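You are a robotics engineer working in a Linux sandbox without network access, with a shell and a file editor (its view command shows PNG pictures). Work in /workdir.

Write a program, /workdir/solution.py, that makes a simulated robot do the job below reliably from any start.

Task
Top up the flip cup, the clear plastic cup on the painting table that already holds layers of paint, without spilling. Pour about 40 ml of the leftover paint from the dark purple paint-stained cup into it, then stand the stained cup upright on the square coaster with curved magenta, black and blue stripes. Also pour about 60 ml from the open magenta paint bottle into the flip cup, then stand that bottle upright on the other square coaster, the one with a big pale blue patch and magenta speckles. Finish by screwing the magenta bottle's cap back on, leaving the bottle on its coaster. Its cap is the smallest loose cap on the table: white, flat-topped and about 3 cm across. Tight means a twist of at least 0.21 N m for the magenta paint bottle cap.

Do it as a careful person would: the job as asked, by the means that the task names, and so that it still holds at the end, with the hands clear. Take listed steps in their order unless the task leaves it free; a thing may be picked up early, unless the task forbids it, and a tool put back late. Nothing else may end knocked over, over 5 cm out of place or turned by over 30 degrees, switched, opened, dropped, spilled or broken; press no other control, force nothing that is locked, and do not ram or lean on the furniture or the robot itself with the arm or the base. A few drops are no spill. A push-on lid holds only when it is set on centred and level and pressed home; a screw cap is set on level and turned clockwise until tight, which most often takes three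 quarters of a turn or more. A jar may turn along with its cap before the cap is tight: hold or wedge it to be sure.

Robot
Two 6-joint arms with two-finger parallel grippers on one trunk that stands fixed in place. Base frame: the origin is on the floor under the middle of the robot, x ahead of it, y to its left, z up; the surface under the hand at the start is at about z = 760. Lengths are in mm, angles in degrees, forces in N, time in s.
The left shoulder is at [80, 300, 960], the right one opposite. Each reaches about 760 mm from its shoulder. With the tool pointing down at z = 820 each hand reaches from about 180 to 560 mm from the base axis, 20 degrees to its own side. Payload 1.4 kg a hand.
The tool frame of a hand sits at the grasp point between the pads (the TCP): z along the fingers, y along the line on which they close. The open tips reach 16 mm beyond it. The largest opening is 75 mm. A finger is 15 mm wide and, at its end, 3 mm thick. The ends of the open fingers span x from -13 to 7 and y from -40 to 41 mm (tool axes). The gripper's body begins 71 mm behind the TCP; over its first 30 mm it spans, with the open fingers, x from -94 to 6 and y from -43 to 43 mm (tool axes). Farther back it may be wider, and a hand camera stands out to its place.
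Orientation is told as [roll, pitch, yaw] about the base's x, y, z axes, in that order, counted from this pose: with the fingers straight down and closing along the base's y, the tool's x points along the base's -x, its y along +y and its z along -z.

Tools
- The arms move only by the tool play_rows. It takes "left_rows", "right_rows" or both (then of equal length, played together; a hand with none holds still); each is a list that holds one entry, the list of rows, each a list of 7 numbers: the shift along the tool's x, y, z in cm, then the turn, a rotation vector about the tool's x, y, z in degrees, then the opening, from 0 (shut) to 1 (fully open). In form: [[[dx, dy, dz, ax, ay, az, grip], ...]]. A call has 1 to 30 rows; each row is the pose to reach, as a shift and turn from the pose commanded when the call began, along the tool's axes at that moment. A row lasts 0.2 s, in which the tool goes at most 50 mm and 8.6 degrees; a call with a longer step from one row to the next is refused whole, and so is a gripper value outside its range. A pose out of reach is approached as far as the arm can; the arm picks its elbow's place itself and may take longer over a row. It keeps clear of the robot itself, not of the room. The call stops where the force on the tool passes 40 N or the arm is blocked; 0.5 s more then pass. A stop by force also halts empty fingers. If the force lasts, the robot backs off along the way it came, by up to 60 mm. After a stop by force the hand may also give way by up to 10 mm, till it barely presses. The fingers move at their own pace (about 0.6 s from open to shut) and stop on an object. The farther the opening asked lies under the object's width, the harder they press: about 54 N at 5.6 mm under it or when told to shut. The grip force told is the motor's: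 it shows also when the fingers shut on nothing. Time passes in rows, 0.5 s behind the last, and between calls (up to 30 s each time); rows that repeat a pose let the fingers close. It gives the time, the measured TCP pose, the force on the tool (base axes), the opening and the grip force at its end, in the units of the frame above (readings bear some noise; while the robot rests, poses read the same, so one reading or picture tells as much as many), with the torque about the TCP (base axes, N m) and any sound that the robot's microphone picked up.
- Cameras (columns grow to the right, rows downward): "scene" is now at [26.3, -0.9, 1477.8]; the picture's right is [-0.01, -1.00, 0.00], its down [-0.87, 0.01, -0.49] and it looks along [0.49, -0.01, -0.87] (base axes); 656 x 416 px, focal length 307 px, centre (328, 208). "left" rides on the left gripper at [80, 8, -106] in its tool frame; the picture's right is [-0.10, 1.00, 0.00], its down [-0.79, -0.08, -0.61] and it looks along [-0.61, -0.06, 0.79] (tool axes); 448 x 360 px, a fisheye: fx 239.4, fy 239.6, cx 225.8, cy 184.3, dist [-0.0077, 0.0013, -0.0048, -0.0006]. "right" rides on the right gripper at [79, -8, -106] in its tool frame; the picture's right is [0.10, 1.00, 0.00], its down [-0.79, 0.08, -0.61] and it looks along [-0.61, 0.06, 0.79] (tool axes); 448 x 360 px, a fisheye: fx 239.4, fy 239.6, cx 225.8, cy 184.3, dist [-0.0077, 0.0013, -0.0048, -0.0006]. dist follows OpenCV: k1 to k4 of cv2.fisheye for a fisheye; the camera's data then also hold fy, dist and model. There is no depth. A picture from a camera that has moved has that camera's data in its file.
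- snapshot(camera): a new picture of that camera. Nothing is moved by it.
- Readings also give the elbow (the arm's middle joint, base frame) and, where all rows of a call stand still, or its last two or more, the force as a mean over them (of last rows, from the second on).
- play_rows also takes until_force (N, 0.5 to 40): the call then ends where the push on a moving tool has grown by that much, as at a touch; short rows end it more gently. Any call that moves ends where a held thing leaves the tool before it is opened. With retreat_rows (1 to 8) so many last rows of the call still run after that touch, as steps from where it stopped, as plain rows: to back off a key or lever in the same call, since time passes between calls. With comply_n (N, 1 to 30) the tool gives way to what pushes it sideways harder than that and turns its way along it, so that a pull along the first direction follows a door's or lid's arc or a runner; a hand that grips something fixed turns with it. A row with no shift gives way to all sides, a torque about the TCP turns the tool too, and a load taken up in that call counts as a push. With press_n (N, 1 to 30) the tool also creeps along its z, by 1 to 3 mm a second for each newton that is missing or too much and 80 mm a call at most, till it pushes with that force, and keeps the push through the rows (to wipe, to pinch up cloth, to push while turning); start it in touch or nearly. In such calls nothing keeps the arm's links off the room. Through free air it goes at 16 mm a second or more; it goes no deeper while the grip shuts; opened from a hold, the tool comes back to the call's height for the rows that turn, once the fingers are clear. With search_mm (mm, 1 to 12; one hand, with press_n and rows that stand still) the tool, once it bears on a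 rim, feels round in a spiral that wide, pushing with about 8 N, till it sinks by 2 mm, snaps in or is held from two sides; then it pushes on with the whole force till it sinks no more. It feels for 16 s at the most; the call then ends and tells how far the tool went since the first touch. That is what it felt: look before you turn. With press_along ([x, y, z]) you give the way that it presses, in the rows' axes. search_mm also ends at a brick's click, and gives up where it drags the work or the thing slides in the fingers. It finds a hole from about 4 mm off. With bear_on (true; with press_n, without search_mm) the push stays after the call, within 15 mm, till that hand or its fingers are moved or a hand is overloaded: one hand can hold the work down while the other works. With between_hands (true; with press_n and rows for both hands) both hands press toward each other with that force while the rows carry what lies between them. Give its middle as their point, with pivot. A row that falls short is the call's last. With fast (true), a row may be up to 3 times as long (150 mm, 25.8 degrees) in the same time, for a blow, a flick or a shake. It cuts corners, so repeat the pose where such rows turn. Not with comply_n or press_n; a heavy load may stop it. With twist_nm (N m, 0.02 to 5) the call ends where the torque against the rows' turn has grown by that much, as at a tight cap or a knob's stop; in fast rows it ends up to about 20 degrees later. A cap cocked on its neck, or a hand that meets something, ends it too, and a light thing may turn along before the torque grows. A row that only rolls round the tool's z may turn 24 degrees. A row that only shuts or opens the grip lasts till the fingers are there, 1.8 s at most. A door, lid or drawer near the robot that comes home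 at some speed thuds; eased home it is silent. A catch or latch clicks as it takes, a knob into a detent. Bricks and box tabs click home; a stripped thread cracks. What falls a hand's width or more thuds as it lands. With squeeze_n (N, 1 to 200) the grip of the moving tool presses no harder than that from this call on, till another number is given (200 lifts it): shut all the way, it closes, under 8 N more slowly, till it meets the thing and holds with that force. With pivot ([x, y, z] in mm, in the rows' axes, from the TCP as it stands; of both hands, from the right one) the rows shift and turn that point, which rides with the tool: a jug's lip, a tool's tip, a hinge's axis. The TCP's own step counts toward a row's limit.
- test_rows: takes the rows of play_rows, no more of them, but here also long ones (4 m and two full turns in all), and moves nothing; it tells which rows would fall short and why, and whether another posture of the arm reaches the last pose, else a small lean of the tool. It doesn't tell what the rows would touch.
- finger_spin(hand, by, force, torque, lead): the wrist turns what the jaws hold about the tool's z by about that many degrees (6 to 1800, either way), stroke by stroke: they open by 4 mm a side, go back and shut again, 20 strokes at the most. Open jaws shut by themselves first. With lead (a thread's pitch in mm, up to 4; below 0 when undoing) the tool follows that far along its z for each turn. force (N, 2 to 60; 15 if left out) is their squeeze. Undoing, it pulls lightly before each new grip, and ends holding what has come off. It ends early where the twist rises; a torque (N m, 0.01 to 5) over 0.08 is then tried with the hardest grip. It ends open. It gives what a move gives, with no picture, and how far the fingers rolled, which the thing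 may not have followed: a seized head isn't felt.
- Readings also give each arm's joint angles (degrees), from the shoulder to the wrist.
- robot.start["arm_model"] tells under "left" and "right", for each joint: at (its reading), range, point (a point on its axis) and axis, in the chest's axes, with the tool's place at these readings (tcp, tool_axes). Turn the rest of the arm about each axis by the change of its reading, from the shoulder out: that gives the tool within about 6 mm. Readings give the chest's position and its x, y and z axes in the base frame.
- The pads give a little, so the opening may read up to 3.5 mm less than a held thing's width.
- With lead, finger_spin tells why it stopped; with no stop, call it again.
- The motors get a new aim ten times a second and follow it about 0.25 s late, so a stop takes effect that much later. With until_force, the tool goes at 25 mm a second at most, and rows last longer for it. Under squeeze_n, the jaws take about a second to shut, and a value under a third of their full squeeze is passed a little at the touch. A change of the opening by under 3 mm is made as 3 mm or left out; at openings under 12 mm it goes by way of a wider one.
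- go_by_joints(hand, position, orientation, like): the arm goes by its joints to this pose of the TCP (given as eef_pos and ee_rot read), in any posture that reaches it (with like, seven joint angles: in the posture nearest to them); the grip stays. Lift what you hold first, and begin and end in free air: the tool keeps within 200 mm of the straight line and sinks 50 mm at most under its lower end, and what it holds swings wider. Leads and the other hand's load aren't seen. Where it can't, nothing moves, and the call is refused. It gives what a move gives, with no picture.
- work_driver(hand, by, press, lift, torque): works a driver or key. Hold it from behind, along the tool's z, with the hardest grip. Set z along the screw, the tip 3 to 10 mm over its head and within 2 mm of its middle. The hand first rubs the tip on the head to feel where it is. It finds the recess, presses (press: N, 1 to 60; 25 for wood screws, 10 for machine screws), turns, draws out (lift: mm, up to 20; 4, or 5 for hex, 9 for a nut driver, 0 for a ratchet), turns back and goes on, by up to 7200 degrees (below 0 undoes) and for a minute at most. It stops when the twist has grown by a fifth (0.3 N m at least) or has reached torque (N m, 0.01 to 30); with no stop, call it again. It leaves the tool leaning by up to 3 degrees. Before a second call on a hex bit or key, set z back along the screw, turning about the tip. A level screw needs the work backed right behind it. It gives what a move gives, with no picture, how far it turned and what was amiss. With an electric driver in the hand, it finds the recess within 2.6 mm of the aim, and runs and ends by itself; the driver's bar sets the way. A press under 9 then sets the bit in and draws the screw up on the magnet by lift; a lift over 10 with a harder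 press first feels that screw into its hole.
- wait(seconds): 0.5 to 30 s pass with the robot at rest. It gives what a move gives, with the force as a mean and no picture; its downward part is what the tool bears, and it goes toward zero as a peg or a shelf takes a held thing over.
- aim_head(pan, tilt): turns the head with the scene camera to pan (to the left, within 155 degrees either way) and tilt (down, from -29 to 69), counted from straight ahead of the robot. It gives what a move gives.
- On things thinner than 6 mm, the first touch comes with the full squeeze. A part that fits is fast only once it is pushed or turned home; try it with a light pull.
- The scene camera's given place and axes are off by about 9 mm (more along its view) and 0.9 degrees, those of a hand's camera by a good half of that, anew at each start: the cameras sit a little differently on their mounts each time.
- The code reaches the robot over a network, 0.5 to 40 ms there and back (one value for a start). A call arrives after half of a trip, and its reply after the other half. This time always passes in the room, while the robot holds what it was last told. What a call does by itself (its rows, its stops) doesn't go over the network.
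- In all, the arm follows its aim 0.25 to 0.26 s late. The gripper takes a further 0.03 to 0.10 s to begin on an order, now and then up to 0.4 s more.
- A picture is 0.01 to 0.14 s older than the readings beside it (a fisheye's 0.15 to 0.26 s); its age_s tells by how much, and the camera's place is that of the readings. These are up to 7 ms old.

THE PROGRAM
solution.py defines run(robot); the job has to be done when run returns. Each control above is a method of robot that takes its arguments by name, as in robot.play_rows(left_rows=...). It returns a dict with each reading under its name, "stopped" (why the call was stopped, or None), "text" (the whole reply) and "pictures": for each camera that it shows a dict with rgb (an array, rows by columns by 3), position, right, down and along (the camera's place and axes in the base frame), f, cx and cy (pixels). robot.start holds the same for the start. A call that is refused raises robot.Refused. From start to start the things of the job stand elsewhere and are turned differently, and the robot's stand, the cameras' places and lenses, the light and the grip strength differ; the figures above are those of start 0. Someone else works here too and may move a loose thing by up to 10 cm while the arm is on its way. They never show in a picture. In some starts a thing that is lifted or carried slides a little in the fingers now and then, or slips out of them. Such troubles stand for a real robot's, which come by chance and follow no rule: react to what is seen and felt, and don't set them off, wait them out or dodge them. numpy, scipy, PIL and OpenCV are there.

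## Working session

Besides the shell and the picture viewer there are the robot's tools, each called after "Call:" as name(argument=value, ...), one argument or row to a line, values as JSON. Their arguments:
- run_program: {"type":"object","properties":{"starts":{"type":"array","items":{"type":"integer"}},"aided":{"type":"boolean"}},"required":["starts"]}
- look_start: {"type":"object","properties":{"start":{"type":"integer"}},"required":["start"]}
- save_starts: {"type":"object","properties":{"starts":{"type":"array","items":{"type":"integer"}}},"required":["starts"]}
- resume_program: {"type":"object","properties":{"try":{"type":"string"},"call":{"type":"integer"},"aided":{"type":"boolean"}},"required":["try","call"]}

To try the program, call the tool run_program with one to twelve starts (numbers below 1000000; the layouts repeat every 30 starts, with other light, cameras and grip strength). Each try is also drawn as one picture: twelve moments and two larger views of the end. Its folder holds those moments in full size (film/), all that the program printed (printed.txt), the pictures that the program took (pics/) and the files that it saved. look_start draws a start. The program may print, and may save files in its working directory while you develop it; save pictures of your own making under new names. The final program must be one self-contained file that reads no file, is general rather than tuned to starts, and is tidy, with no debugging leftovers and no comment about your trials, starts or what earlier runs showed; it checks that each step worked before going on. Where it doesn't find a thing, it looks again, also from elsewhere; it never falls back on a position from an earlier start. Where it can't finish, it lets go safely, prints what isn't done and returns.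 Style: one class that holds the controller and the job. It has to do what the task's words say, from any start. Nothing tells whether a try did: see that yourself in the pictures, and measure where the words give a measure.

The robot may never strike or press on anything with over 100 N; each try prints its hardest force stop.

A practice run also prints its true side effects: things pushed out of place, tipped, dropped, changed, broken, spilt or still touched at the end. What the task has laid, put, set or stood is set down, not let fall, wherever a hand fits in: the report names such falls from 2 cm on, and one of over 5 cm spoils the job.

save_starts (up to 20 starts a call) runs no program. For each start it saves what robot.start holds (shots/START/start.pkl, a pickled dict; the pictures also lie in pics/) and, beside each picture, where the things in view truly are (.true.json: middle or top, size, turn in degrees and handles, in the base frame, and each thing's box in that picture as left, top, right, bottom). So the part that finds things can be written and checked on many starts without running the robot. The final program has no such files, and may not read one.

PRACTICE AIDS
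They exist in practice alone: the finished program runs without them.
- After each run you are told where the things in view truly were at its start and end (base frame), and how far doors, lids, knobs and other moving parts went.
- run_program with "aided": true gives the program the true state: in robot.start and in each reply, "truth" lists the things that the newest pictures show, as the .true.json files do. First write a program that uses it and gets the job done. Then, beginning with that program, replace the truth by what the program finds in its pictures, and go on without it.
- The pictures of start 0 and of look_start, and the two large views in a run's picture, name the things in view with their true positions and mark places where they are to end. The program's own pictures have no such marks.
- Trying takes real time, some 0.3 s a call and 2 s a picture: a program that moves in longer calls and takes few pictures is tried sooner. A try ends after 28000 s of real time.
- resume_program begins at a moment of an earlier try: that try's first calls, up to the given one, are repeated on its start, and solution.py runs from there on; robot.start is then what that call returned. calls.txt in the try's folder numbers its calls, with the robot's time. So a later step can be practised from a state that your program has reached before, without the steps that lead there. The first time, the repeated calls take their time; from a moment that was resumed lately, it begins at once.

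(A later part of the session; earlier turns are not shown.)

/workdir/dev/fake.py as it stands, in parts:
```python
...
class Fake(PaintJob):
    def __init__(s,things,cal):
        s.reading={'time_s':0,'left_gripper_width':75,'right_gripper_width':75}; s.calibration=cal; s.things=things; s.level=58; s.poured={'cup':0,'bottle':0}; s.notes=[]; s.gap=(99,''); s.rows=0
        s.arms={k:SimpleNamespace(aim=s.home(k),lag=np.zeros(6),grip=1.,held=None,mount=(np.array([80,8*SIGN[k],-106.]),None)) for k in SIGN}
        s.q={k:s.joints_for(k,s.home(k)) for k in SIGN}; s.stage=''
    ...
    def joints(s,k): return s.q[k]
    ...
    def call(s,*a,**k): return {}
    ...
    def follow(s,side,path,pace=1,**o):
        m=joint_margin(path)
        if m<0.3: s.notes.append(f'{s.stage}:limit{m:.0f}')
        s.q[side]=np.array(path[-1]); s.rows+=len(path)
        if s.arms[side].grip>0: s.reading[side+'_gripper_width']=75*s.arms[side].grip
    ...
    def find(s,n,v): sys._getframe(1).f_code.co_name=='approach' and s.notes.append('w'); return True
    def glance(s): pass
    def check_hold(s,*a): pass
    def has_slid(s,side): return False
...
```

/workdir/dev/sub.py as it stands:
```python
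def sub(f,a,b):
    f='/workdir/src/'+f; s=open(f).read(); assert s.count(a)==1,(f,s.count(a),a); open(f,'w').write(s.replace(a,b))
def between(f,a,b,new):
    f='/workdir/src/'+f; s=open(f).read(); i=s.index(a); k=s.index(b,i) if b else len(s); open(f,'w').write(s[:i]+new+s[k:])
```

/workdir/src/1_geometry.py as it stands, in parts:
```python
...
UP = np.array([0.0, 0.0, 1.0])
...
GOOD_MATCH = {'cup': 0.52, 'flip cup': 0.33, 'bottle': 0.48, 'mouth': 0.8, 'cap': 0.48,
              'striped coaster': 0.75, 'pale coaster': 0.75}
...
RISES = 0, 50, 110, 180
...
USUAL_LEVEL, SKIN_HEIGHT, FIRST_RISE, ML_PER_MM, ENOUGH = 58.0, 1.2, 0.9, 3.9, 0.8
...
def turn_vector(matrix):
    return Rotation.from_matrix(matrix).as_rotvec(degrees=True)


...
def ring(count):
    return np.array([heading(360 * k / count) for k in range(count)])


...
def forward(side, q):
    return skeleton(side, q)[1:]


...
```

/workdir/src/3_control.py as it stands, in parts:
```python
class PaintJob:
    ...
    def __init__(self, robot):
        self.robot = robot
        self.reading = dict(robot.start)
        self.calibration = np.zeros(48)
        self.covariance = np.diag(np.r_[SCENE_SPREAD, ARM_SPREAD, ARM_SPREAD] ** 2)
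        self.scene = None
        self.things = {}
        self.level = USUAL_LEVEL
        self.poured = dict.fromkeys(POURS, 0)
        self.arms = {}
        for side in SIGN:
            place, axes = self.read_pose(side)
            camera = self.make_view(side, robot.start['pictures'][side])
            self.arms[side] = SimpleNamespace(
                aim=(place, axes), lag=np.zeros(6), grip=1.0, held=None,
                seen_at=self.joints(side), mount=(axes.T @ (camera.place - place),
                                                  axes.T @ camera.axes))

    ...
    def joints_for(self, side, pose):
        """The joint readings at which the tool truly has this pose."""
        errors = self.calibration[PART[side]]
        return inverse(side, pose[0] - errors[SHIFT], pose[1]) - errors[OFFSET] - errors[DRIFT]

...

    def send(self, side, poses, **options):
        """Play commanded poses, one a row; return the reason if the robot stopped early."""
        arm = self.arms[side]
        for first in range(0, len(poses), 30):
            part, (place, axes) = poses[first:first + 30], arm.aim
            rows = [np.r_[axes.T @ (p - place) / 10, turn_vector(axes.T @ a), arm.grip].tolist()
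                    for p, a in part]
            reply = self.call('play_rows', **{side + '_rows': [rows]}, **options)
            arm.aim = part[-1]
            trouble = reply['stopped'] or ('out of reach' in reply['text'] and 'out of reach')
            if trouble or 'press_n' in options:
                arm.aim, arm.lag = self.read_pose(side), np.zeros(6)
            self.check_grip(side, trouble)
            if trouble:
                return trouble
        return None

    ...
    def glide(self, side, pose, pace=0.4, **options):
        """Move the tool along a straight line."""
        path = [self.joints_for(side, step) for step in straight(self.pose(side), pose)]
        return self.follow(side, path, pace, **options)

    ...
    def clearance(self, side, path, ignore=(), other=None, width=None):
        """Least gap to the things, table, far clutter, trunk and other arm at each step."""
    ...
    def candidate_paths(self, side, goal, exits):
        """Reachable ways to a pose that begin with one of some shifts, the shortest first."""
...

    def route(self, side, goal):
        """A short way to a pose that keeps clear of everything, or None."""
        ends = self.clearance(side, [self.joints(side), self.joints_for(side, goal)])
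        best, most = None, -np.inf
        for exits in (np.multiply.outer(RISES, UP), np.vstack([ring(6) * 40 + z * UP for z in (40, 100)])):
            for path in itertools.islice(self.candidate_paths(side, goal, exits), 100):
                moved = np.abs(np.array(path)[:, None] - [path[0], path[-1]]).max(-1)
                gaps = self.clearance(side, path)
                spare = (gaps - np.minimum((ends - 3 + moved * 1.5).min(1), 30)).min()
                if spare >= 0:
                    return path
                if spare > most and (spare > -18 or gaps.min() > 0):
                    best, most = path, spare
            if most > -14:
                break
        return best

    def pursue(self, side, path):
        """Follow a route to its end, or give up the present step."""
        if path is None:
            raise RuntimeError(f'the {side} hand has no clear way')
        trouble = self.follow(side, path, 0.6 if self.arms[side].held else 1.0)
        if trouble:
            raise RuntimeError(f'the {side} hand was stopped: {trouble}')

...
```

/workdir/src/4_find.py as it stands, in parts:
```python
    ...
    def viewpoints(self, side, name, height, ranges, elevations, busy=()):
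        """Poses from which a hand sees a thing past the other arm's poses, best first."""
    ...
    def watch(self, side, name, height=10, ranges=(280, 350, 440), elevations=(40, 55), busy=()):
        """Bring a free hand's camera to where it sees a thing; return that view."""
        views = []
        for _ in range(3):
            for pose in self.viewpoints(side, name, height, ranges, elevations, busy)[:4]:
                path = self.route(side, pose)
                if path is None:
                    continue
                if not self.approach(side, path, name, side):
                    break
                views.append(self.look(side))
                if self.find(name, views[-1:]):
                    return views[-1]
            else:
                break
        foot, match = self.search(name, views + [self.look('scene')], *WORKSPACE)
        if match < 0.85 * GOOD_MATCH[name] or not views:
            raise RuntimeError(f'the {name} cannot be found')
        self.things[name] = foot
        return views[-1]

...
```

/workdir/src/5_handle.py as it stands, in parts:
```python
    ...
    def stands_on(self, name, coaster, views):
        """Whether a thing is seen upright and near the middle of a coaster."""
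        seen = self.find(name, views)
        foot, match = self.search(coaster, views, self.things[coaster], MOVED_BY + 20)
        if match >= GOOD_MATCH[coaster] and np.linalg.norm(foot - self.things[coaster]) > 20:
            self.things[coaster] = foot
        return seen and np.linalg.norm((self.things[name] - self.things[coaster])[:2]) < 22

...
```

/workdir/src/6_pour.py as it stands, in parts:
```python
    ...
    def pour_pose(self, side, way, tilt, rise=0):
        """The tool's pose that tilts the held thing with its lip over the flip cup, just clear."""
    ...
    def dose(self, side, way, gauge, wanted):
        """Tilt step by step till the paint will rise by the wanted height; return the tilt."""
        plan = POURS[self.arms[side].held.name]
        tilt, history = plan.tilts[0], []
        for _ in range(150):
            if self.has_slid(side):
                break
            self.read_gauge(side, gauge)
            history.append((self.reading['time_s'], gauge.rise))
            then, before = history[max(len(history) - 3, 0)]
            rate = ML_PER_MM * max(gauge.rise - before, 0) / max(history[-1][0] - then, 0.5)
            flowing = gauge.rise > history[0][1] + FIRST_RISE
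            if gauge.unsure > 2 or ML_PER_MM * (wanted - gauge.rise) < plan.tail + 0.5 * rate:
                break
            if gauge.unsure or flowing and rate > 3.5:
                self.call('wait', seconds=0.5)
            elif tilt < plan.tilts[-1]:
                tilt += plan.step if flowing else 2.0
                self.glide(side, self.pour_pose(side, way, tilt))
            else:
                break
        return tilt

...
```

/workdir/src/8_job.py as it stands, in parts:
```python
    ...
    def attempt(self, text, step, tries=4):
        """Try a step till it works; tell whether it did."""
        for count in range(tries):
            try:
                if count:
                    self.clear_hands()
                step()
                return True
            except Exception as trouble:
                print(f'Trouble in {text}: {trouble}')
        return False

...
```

View /workdir/runs/034_start10/film.png

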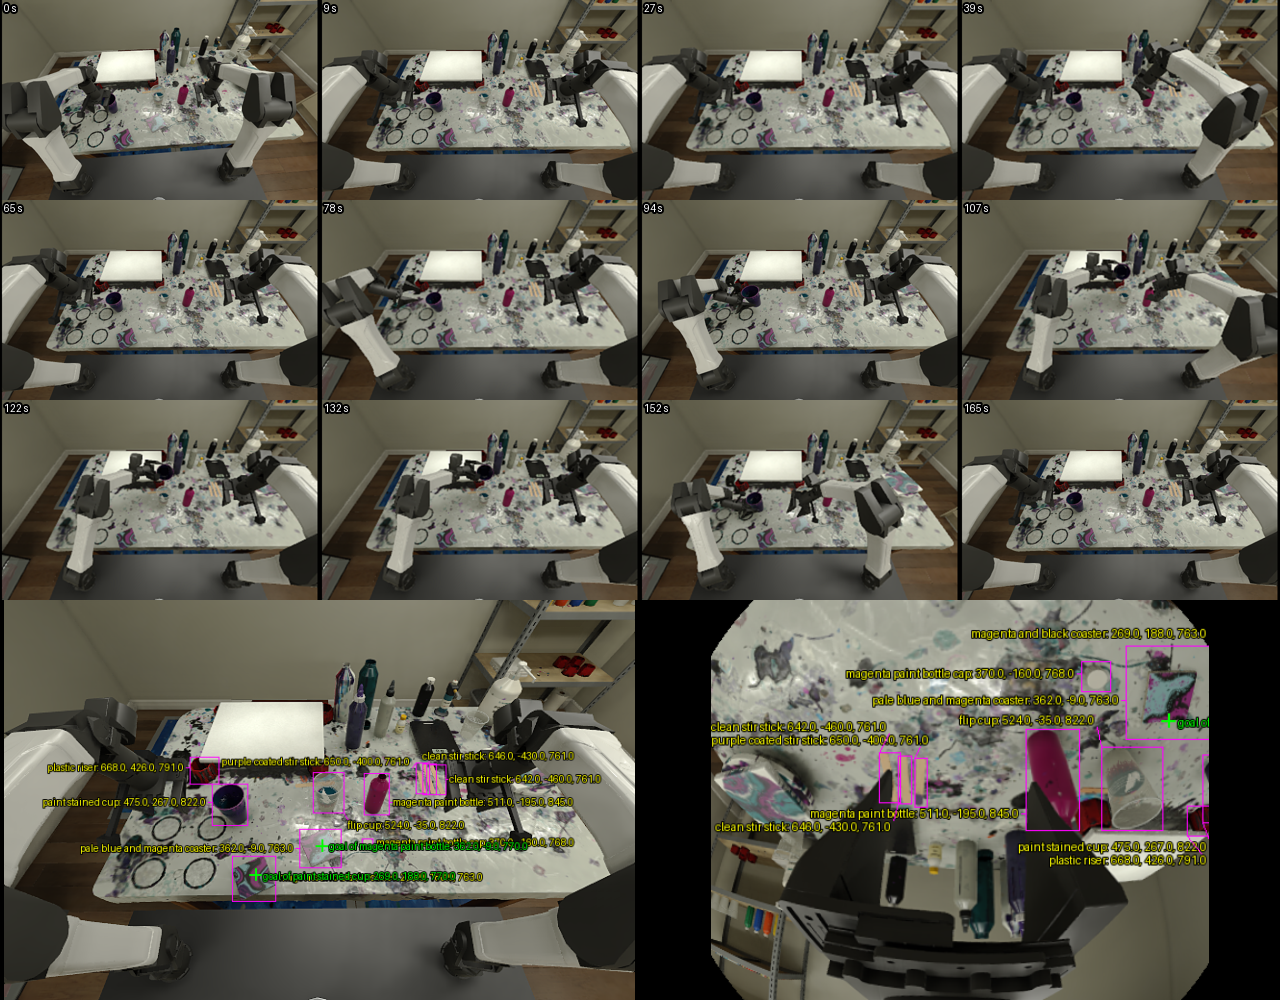

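```bash
cd /workdir/dev; cp -r ../src src_v30; python3 - <<'E'
from sub import *
sub('3_control.py','''    def send(self, side, poses, **options):
        """Play commanded poses, one a row; return the reason if the robot stopped early."""
        arm = self.arms[side]
        for first in range(0, len(poses), 30):
            part, (place, axes) = poses[first:first + 30], arm.aim
            rows = [np.r_[axes.T @ (p - place) / 10, turn_vector(axes.T @ a), arm.grip].tolist()
                    for p, a in part]
            reply = self.call('play_rows', **{side + '_rows': [rows]}, **options)
''','''    def rows(self, side, poses):
        """The argument that takes a hand through these poses."""
        (place, axes), grip = self.arms[side].aim, self.arms[side].grip
        return {side + '_rows': [[np.r_[axes.T @ (p - place) / 10, turn_vector(axes.T @ a), grip].tolist()
                                  for p, a in poses]]}

    def send(self, side, poses, **options):
        """Play commanded poses, one a row; return the reason if the robot stopped early."""
        arm = self.arms[side]
        for first in range(0, len(poses), 30):
            part = poses[first:first + 30]
            reply = self.call('play_rows', **self.rows(side, part), **options)
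''')
between('3_control.py','    def route(self, side, goal):','    def pursue(','''    def allowed(self, side, path):
        """Whether the robot would let an arm go this way past its own body and other arm."""
        poses = [forward(side, q) for q in path[::-(len(path) // 30 + 1)][::-1]]
        return 'would meet' not in self.call('test_rows', **self.rows(side, poses))['text']

    def clear_paths(self, side, goal):
        """Ways to a pose that keep well clear of everything, then those that barely do."""
        ends = self.clearance(side, [self.joints(side), self.joints_for(side, goal)])
        narrow = []
        for exits, least in ((np.multiply.outer(RISES, UP), -14),
                             (np.vstack([ring(6) * 40 + z * UP for z in (40, 100)]), -np.inf)):
            for path in itertools.islice(self.candidate_paths(side, goal, exits), 100):
                moved = np.abs(np.array(path)[:, None] - [path[0], path[-1]]).max(-1)
                gaps = self.clearance(side, path)
                spare = (gaps - np.minimum((ends - 3 + moved * 1.5).min(1), 30)).min()
                if spare >= 0:
                    yield path
                elif spare > -18 or gaps.min() > 0:
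                    narrow.append((spare, path))
            narrow.sort(key=lambda way: -way[0])
            while narrow and narrow[0][0] > least:
                yield narrow.pop(0)[1]

    def route(self, side, goal):
        """A short and clear way to a pose, or None."""
        paths = itertools.islice(self.clear_paths(side, goal), 8)
        return next((path for path in paths if self.allowed(side, path)), None)

''')
sub('3_control.py',"        self.level = USUAL_LEVEL\n","        self.level = USUAL_LEVEL\n        self.failures = 0\n")
sub('4_find.py','''            for pose in self.viewpoints(side, name, height, ranges, elevations, busy)[:4]:
''','''            poses = self.viewpoints(side, name, height, ranges, elevations, busy)[:4]
            for pose in poses[self.failures:] + poses[:self.failures]:
''')
sub('8_job.py','''        for count in range(tries):
            try:
                if count:
''','''        for self.failures in range(tries):
            try:
                if self.failures:
''')
sub('8_job.py','"""Try a step till it works; tell whether it did."""','"""Try a step till it works, watching from elsewhere each time; tell whether it did."""')
sub('6_pour.py','''                self.glide(side, self.pour_pose(side, way, tilt))
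            else:
                break
''','''                if self.glide(side, self.pour_pose(side, way, tilt)):
                    break
            else:
                break
''')
sub('5_handle.py',"if match >= GOOD_MATCH[coaster] and np.linalg","if match >= GOOD_MATCH[coaster] + 0.07 and np.linalg")
s=open('fake.py').read().replace("s.rows=0","s.nrows=0; s.failures=0").replace("s.rows+=","s.nrows+=").replace("    def glance(s): pass","    def glance(s): pass\n    def allowed(s,side,path): return True"); open('fake.py','w').write(s)
E
cat ../src/2_vision.py
```

```text
def edge_field(view, sigma):
    """Strength and doubled direction of the colour edges in a view."""
    if sigma not in view.edges:
        image = np.log(view.rgb.astype(np.float32) + 25)
        grey = image.mean(-1, keepdims=True)
        image = blur(grey + 1.5 * blur(image - grey, 0.6), 0.6 * sigma)
        dx, dy = (cv2.Sobel(image, cv2.CV_32F, a, 1 - a, scale=0.125) for a in (1, 0))
        field = np.dstack([(dx * dx - dy * dy).sum(-1), 2 * (dx * dy).sum(-1)])
        energy = np.linalg.norm(field, axis=-1, keepdims=True)
        floor = 1.5 * np.median(energy)
        if sigma < 1:
            field = field / (energy + floor) ** 0.75 / (8 * floor) ** 0.25
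        else:
            field = field / (energy + floor)
        view.edges[sigma] = blur(field, 0.8 * sigma)
    return view.edges[sigma]


def edge_match(view, sigma, points, directions):
    """How clearly a view shows edges that run through these points along these directions."""
    pixels = project(view, points)
    x, y = np.moveaxis(project(view, points + directions) - pixels, -1, 0)
    normals = np.dstack([y * y - x * x, -2 * x * y]) / (x * x + y * y + 1e-9)[..., None]
    return (sample(edge_field(view, sigma), pixels) * normals).sum(-1)


def flanks(shape, eyes, levels):
    """Points, directions and normals of a round thing's two sides as seen from several places."""
    radii = np.interp(levels, *shape.T)
    slopes = (np.interp(levels + 2, *shape.T) - np.interp(levels - 2, *shape.T)) / 4
    cosines = (radii + slopes * (eyes[:, 2:] - levels)) / np.hypot(eyes[:, :1], eyes[:, 1:2])
    sides = np.arccos(np.clip(cosines, -1, 1))
    outward = around(np.c_[sides, -sides], eyes)
    radii, slopes, levels = (np.r_[values, values][:, None] for values in (radii, slopes, levels))
    return (outward * radii + levels * UP, outward * slopes + UP,
            (outward - slopes * UP) / np.hypot(1, slopes), np.abs(np.c_[cosines, cosines]) < 0.93)


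def around(angles, eyes):
    """Level directions at these angles (radians) from the direction of each eye."""
    angles = angles + np.arctan2(eyes[:, 1:2], eyes[:, :1])
    return np.dstack([np.cos(angles), np.sin(angles), np.zeros_like(angles)])


def outline(shape, eyes):
    """Points, directions and weights of a round thing's outline as seen from several places."""
    height, radius = shape[-1]
    levels = (np.arange(12) + 0.5) / 12 * height if height > 30 else np.array([5.0, 11.0])
    points, directions, _, seen = flanks(shape, eyes, levels)
    angles = np.linspace(-np.pi, np.pi, 24 if radius > 13 else 8, endpoint=False)
    rim, foot = around(angles, eyes), around(np.linspace(-1.1, 1.1, 7), eyes)
    return (np.hstack([points, rim * radius + height * UP, foot * shape[0, 1]]),
            np.hstack([directions, np.cross(UP, rim), np.cross(UP, foot)]),
            np.c_[seen, (eyes[:, 2:] > height) | (np.abs(angles) < 1.3), np.repeat(seen[:, :1], 7, 1)])


def paint_map(view, name):
    """How much each pixel has the colour of the bottle or of the stained cup."""
    red, green, blue = np.moveaxis(blur(view.rgb.astype(np.float32), 0.8), -1, 0)
    total = red + green + blue + 30
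    if name != 'cup':
        tint = np.minimum(np.minimum(red - green, 2 * (red - blue)), 3 * (blue - green)) / total
        return np.clip(tint * 12 - 0.6, 0, 1)
    dark = np.clip((0.55 - green / np.percentile(green, 70)) * 5, 0, 1)
    return dark * np.clip((blue - red) / total * 10 + 0.6, 0, 1)


def likeness(name, view, feet, axes, mask, sigma):
    """Match and visible share of a round thing at each of many poses in one view."""
    shape = SHAPES[name]
    height, radius = shape[-1]
    eyes = np.einsum('ni,nij->nj', view.place - feet, axes)
    toward = eyes[:, None] * [1, 1, 0] / np.hypot(eyes[:, :1], eyes[:, 1:2])[..., None]
    circle = ring(24)[None]

    def turned(local):
        return local @ axes.transpose(0, 2, 1)

    def pixels_of(local):
        return project(view, feet[:, None] + turned(local))

    def mean_of(values, pixels, weights=1, slack=1):
        visible = weights * sample(mask, pixels)
        return (values * visible).sum(1) / (visible.sum(1) + slack)

    def edges_along(points, directions, weights=1):
        edges = edge_match(view, sigma, feet[:, None] + turned(points), turned(directions))
        return mean_of(edges, pixels_of(points), weights, 4)

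    def across(*offsets):
        levels = np.linspace(0.1, 0.9, 6)[:, None] * height
        return pixels_of(np.concatenate(
            [np.cross(UP, toward) * (share * np.interp(levels, *shape.T) + extra) + levels * UP
             for share, extra in offsets], 1))

    points, directions, weights = outline(shape, eyes)
    match = edges_along(points, directions, weights)
    grey = np.log(blur(view.rgb.mean(-1, dtype=np.float32), 0.6 * sigma) + 15)
    if name == 'cap' and feet[0, 2] < TABLE + 30:
        middle, inner, outer = (sample(grey, pixels_of(circle * r + height * UP))
                                for r in (7, 12.5, 18.5))
        side = sample(grey, pixels_of(points[:, -7:] + 8 * UP))
        uneven = np.c_[middle, inner].std(1, keepdims=True)
        step = (inner - outer) / (0.03 + 2 * uneven)
        step = np.maximum(np.tanh(step), 0.4 * np.tanh(-step)).mean(1)
        shaded = np.tanh((middle.mean(1, keepdims=True) - side) / (0.06 + 2 * uneven)).mean(1)
        match = np.sqrt(np.maximum(match, 0) * step * (0.6 + 0.4 * shaded))
    elif name == 'flip cup':
        paint = circle * (np.interp(view.level, *shape.T) - CUP_WALL) + view.level * UP
        rim, wall = pixels_of(circle * radius + height * UP), across((-0.6, 0), (0.6, 0))
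        outward = rim - rim.mean(1, keepdims=True)
        outward *= (1.5 + sigma) / (np.linalg.norm(outward, axis=-1, keepdims=True) + 1e-9)
        ridge = 2 * sample(grey, rim) - sample(grey, rim + outward) - sample(grey, rim - outward)
        dark = np.clip((np.percentile(grey, 70) - 0.7 - sample(grey, wall)) * 5, 0, 1)
        match = (0.6 * match + 0.25 * edges_along(paint, np.cross(UP, circle))
                 + 0.2 * mean_of(np.tanh(10 * ridge), rim) - 0.4 * mean_of(dark, wall))
    elif name != 'cap':
        painted = paint_map(view, name)
        inside, outside = across((-0.7, 0), (0, 0), (0.7, 0)), across((-1, -14), (1, 14))
        match = (0.6 * match + 0.4 * mean_of(sample(painted, inside), inside)
                 - 0.24 * mean_of(sample(painted, outside), outside))
    return match, (weights * sample(mask, pixels_of(points))).sum(1) / weights.sum(1)


def joint_likeness(name, views, masks, feet, axes, sigma):
    """The match over all views, each counted by how much of the thing it shows."""
    total, weight = 0, 0
    for view, mask in zip(views, masks):
        match, share = likeness(name, view, feet, axes, mask, sigma)
        share = np.clip(2 * share - 0.4, 0, 1)
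        total, weight = total + match * share, weight + share
    return total / np.maximum(weight, 0.7)


def held_likeness(name, view, feet, axes, sigma):
    """Match of the cup or the bottle at each of many poses, seen by the hand that holds it."""
    red, green, _ = np.moveaxis(blur(view.rgb.astype(np.float32), sigma), -1, 0)

    def turned(local):
        return local @ axes.transpose(0, 2, 1)

    def step(image, points, across):
        high, low = (sample(image, project(view, feet[:, None] + turned(points + side * across)))
                     for side in (1, -1))
        return np.tanh(2 * (high - low) * (high * low != 0)).mean(1)

    if name == 'cup':
        circle = ring(40)[None]
        return step(np.log(red + 20), circle * 43.5 + 123 * UP, circle * (0.3 + 0.3 * sigma))
    eyes = np.einsum('ni,nij->nj', view.place - feet, axes)
    points, directions, normals, _ = flanks(SHAPES[name], eyes, np.r_[22:90:5, 124:147:2.5])
    redness = (red - green) / (2 * blur(np.maximum(red - green, 0), 8) + 20)
    edges = edge_match(view, sigma, feet[:, None] + turned(points), turned(directions)).mean(1)
    return (step(redness, points, -normals * (0.3 + 0.5 * sigma)) + edges) / 2


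def upright(count):
    return np.broadcast_to(np.eye(3), (count, 3, 3))


def grid_around(centre, reach, step):
    x, y = (np.arange(-r, r + step / 2, step) for r in np.broadcast_to(reach, 2))
    return centre + np.dstack([*np.meshgrid(x, y, indexing='ij'), np.zeros((len(x), len(y)))])


def search_round(name, views, masks, centre, reach, taken=()):
    """Best foot point of an upright round thing near a centre, and its match."""
    feet = grid_around(centre, reach, 3 if name == 'cap' else 5).reshape(-1, 3)
    for foot, radius in taken:
        free = np.linalg.norm((feet - foot)[:, :2], axis=1) > radius
        feet = feet[free] if free.any() else feet
    match = np.concatenate([joint_likeness(name, views, masks, part, upright(len(part)), 1.6)
                            for part in np.array_split(feet, len(feet) // 3000 + 1)])
    results = []
    for _ in range(3):
        foot = feet[match.argmax()]
        match[np.linalg.norm(feet - foot, axis=1) < 20] = -1
        for step, sigma in ((1.5, 1.0), (0.7, 0.7), (0.25, 0.7)):
            near = grid_around(foot, 3 * step, step).reshape(-1, 3)
            foot = near[joint_likeness(name, views, masks, near, upright(len(near)), sigma).argmax()]
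        results.append((foot, joint_likeness(name, views, masks, foot[None], upright(1), 1.0)[0]))
    return max(results, key=lambda result: result[1])


def search_coaster(name, views, masks, centre, reach):
    """Best middle of a coaster near a centre by its pattern of magenta, and its match."""
    step, half = 3, 24
    spots = grid_around(centre, np.add(reach, step * half), step)
    total, weight = 0, 1e-3
    for view, mask in zip(views, masks):
        redness = blur(view.rgb[..., 0].astype(np.float32) - view.rgb[..., 1], 1)
        pixels = project(view, spots + COASTER_SHAPE[-1, 0] * UP)
        values, visible = sample(redness, pixels), sample(mask, pixels)
        if visible.max() > 0.5:
            total = total + (values - np.median(values[visible > 0.5])) * visible
            weight = weight + visible
    if np.isscalar(total):
        return centre, 0.0
    top_view = blur((total / weight).astype(np.float32), 0.8)
    pattern = np.pad(np.array([list(row) for row in PATTERNS[name]], np.float32) - 2, 1)
    cells = grid_around(np.zeros(3), step * half, step)
    match = np.max([
        cv2.matchTemplate(top_view, sample(pattern, (cells @ turn([0, 0, yaw]))[..., 1::-1] / 9.8 + 5.5),
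                          cv2.TM_CCOEFF_NORMED) for yaw in range(0, 360, 6)], 0)
    match *= cv2.blur((weight > 0.5).astype(np.float32), (33, 33))[half:-half, half:-half] > 0.5
    row, column = np.unravel_index(match.argmax(), match.shape)
    return spots[row + half, column + half], float(match.max())


def search_mouth(view, centre):
    """Best middle of the bottle's mouth near a centre at that height, and its match."""
    circle, painted = ring(36)[None], paint_map(view, 'bottle')
    for reach, step, sigma in ((16, 0.8, 1.0), (1.5, 0.15, 0.7)):
        centres = grid_around(centre, reach, step).reshape(-1, 1, 3)
        match = edge_match(view, sigma, centres + MOUTH_RADIUS * circle, np.cross(UP, circle)).mean(1)
        match *= sample(painted, project(view, centres + 0.75 * MOUTH_RADIUS * circle)).mean(1)
        centre = centres[match.argmax(), 0]
    return centre, match.max()


def fit_pose(score, pivot, foot, axes, spread):
    """Pose near a guess that scores best, its score and that of the guess.

    The rows of spread are the likely shifts and turns about the pivot.
    """
    random = np.random.default_rng(0)
    mean, scatter = np.zeros(len(spread)), np.eye(len(spread))
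    for sigma in (3.0, 3.0, 1.6, 1.6, 1.0, 1.0, 0.7, 0.7, 0.7):
        trials = random.multivariate_normal(mean, scatter, 500)
        trials[0] = mean
        changes = trials @ spread
        rotations = Rotation.from_rotvec(changes[:, 3:], degrees=True).as_matrix()
        feet = pivot + changes[:, :3] + rotations @ (foot - pivot)
        match = score(feet, rotations @ axes, sigma)
        best = trials[np.argsort(0.004 * (trials ** 2).sum(1) - match)[:40]]
        mean, scatter = best.mean(0), 1.5 * np.cov(best.T) + 1e-4 * np.eye(len(spread))
    feet, axes = np.array([feet[0], foot]), np.array([rotations[0] @ axes, axes])
    return feet[0], axes[0], *score(feet, axes, 1.0)


def search_slip(score, foot, axes, pinch):
    """Turn and slide of a held thing that score best, that score and the one without any."""
    slip = np.zeros(3)
    for reach, step, sigma in (((36, 21), 1.5, 1.6), (2, 0.25, 1.0)):
        slips = np.vstack([np.zeros(3), *grid_around(slip, reach, step)])
        match = score(*slipped(foot, axes, pinch, slips), sigma)
        best = np.argmax(match - np.abs(slips) @ [0.001, 0.003, 0])
        slip = slips[best]
    return slip, match[best], match[0]


def make_gauge(view, foot):
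    """Pixels of the flip cup's far inner wall, of its paint and of its surroundings."""
    def in_sight(points, radius):
        rays = view.place - foot - points
        at_rim = points + rays * (FLIP_SHAPE[-1, 0] - points[..., 2:]) / rays[..., 2:]
        return project(view, foot + points), np.hypot(at_rim[..., 0], at_rim[..., 1]) < radius

    arc = np.array([heading(azimuth_of(foot - view.place) + angle) for angle in np.linspace(-60, 60, 49)])
    radii = np.interp(LEVELS, *FLIP_SHAPE.T) - CUP_WALL
    nearby = np.zeros(view.open.shape, np.uint8)
    cv2.circle(nearby, tuple(project(view, foot + 30 * UP).astype(int).tolist()), 75, 1, -1)
    hide(nearby, view, foot + np.vstack([ring(16) * 40 + z * UP for z in (50, 150)]))
    gauge = SimpleNamespace(nearby=np.argwhere(nearby * view.open > 0.5)[:, ::-1].astype(float),
                            first=detail(view.rgb), creep=np.zeros(2),
                            pattern=0, count=0, swell=0, rise=0, unsure=0)
    gauge.wall, gauge.showing = in_sight(radii[:, None, None] * arc + LEVELS[:, None, None] * UP, 41)
    gauge.base, gauge.contrast = paint_level(gauge, view, view.level - 6, view.level + 8)
    square = grid_around(np.zeros(3), 26, 1.0)
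    disc = square[np.linalg.norm(square, axis=-1) < 26]
    gauge.surface, gauge.direct = in_sight(disc + (gauge.base + SWELLS)[:, None, None] * UP, 42.5)
    follow_pattern(gauge, view)
    return gauge


def detail(rgb):
    grey = np.log(rgb.mean(-1, dtype=np.float32) + 20)
    return blur(grey, 1) - blur(grey, 4)


def track_creep(gauge, view):
    """Follow the slow creep of the resting camera by the flip cup's surroundings."""
    now, first = detail(view.rgb), sample(gauge.first, gauge.nearby)
    slope = np.c_[tuple(sample(part, gauge.nearby) for part in np.gradient(gauge.first)[::-1])]
    for tolerance in np.geomspace(0.05, 0.012, 10):
        error = first - sample(now, gauge.nearby + gauge.creep)
        weighted = slope.T / (1 + (error / tolerance) ** 2) ** 2
        gauge.creep += np.linalg.solve(weighted @ slope + 1e-6 * np.eye(2), weighted @ error)


def paint_level(gauge, view, lowest, highest):
    """Height at which the far wall changes from paint to bare plastic, and its contrast."""
    track_creep(gauge, view)
    grey = sample(view.rgb[..., :2].mean(-1, dtype=np.float32), gauge.wall + gauge.creep)
    step = 10
    contrast = np.zeros_like(grey)
    contrast[step:-step] = (grey[2 * step:] - grey[:-2 * step]) * gauge.showing[:-2 * step]
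    contrast = blur(contrast, 2).clip(0).sum(1) / (gauge.showing.sum(1) + 6) / np.median(grey[-100:])
    contrast[(LEVELS < lowest) | (LEVELS > highest)] = 0
    peak = (contrast - 0.7 * contrast.max()).clip(0) * (np.abs(LEVELS - LEVELS[contrast.argmax()]) < 4)
    return (peak @ LEVELS + 1e-9 * lowest) / (peak.sum() + 1e-9), contrast.max()


def follow_pattern(gauge, view):
    """Update how far the marbling that floats on the paint has risen; tell whether it was seen."""
    green = view.rgb[..., 1].astype(np.float32)
    now = sample(blur(green, 0.6), gauge.surface + gauge.creep) / np.percentile(green, 70)
    if np.any(gauge.count):
        weights = gauge.direct * (gauge.count > 0) + 1e-9
        a, b = ((values - np.average(values, 1, weights)[:, None]) * np.sqrt(weights)
                for values in np.broadcast_arrays(now, gauge.pattern / (gauge.count + 1e-9)))
        match = (a * b).sum(1) / np.sqrt((a * a).sum(1) * (b * b).sum(1) + 1e-9)
    else:
        match = 1 - np.abs(SWELLS)
    best = np.argmax(match * (SWELLS > gauge.swell - 2.5) * (SWELLS < gauge.swell + 9))
    if match[best] > 0.5:
        new = gauge.direct[best] * (gauge.count < 4)
        gauge.pattern, gauge.count = gauge.pattern + now[best] * new, gauge.count + new
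        gauge.swell = SWELLS[best]
    return match[best] > 0.5
```

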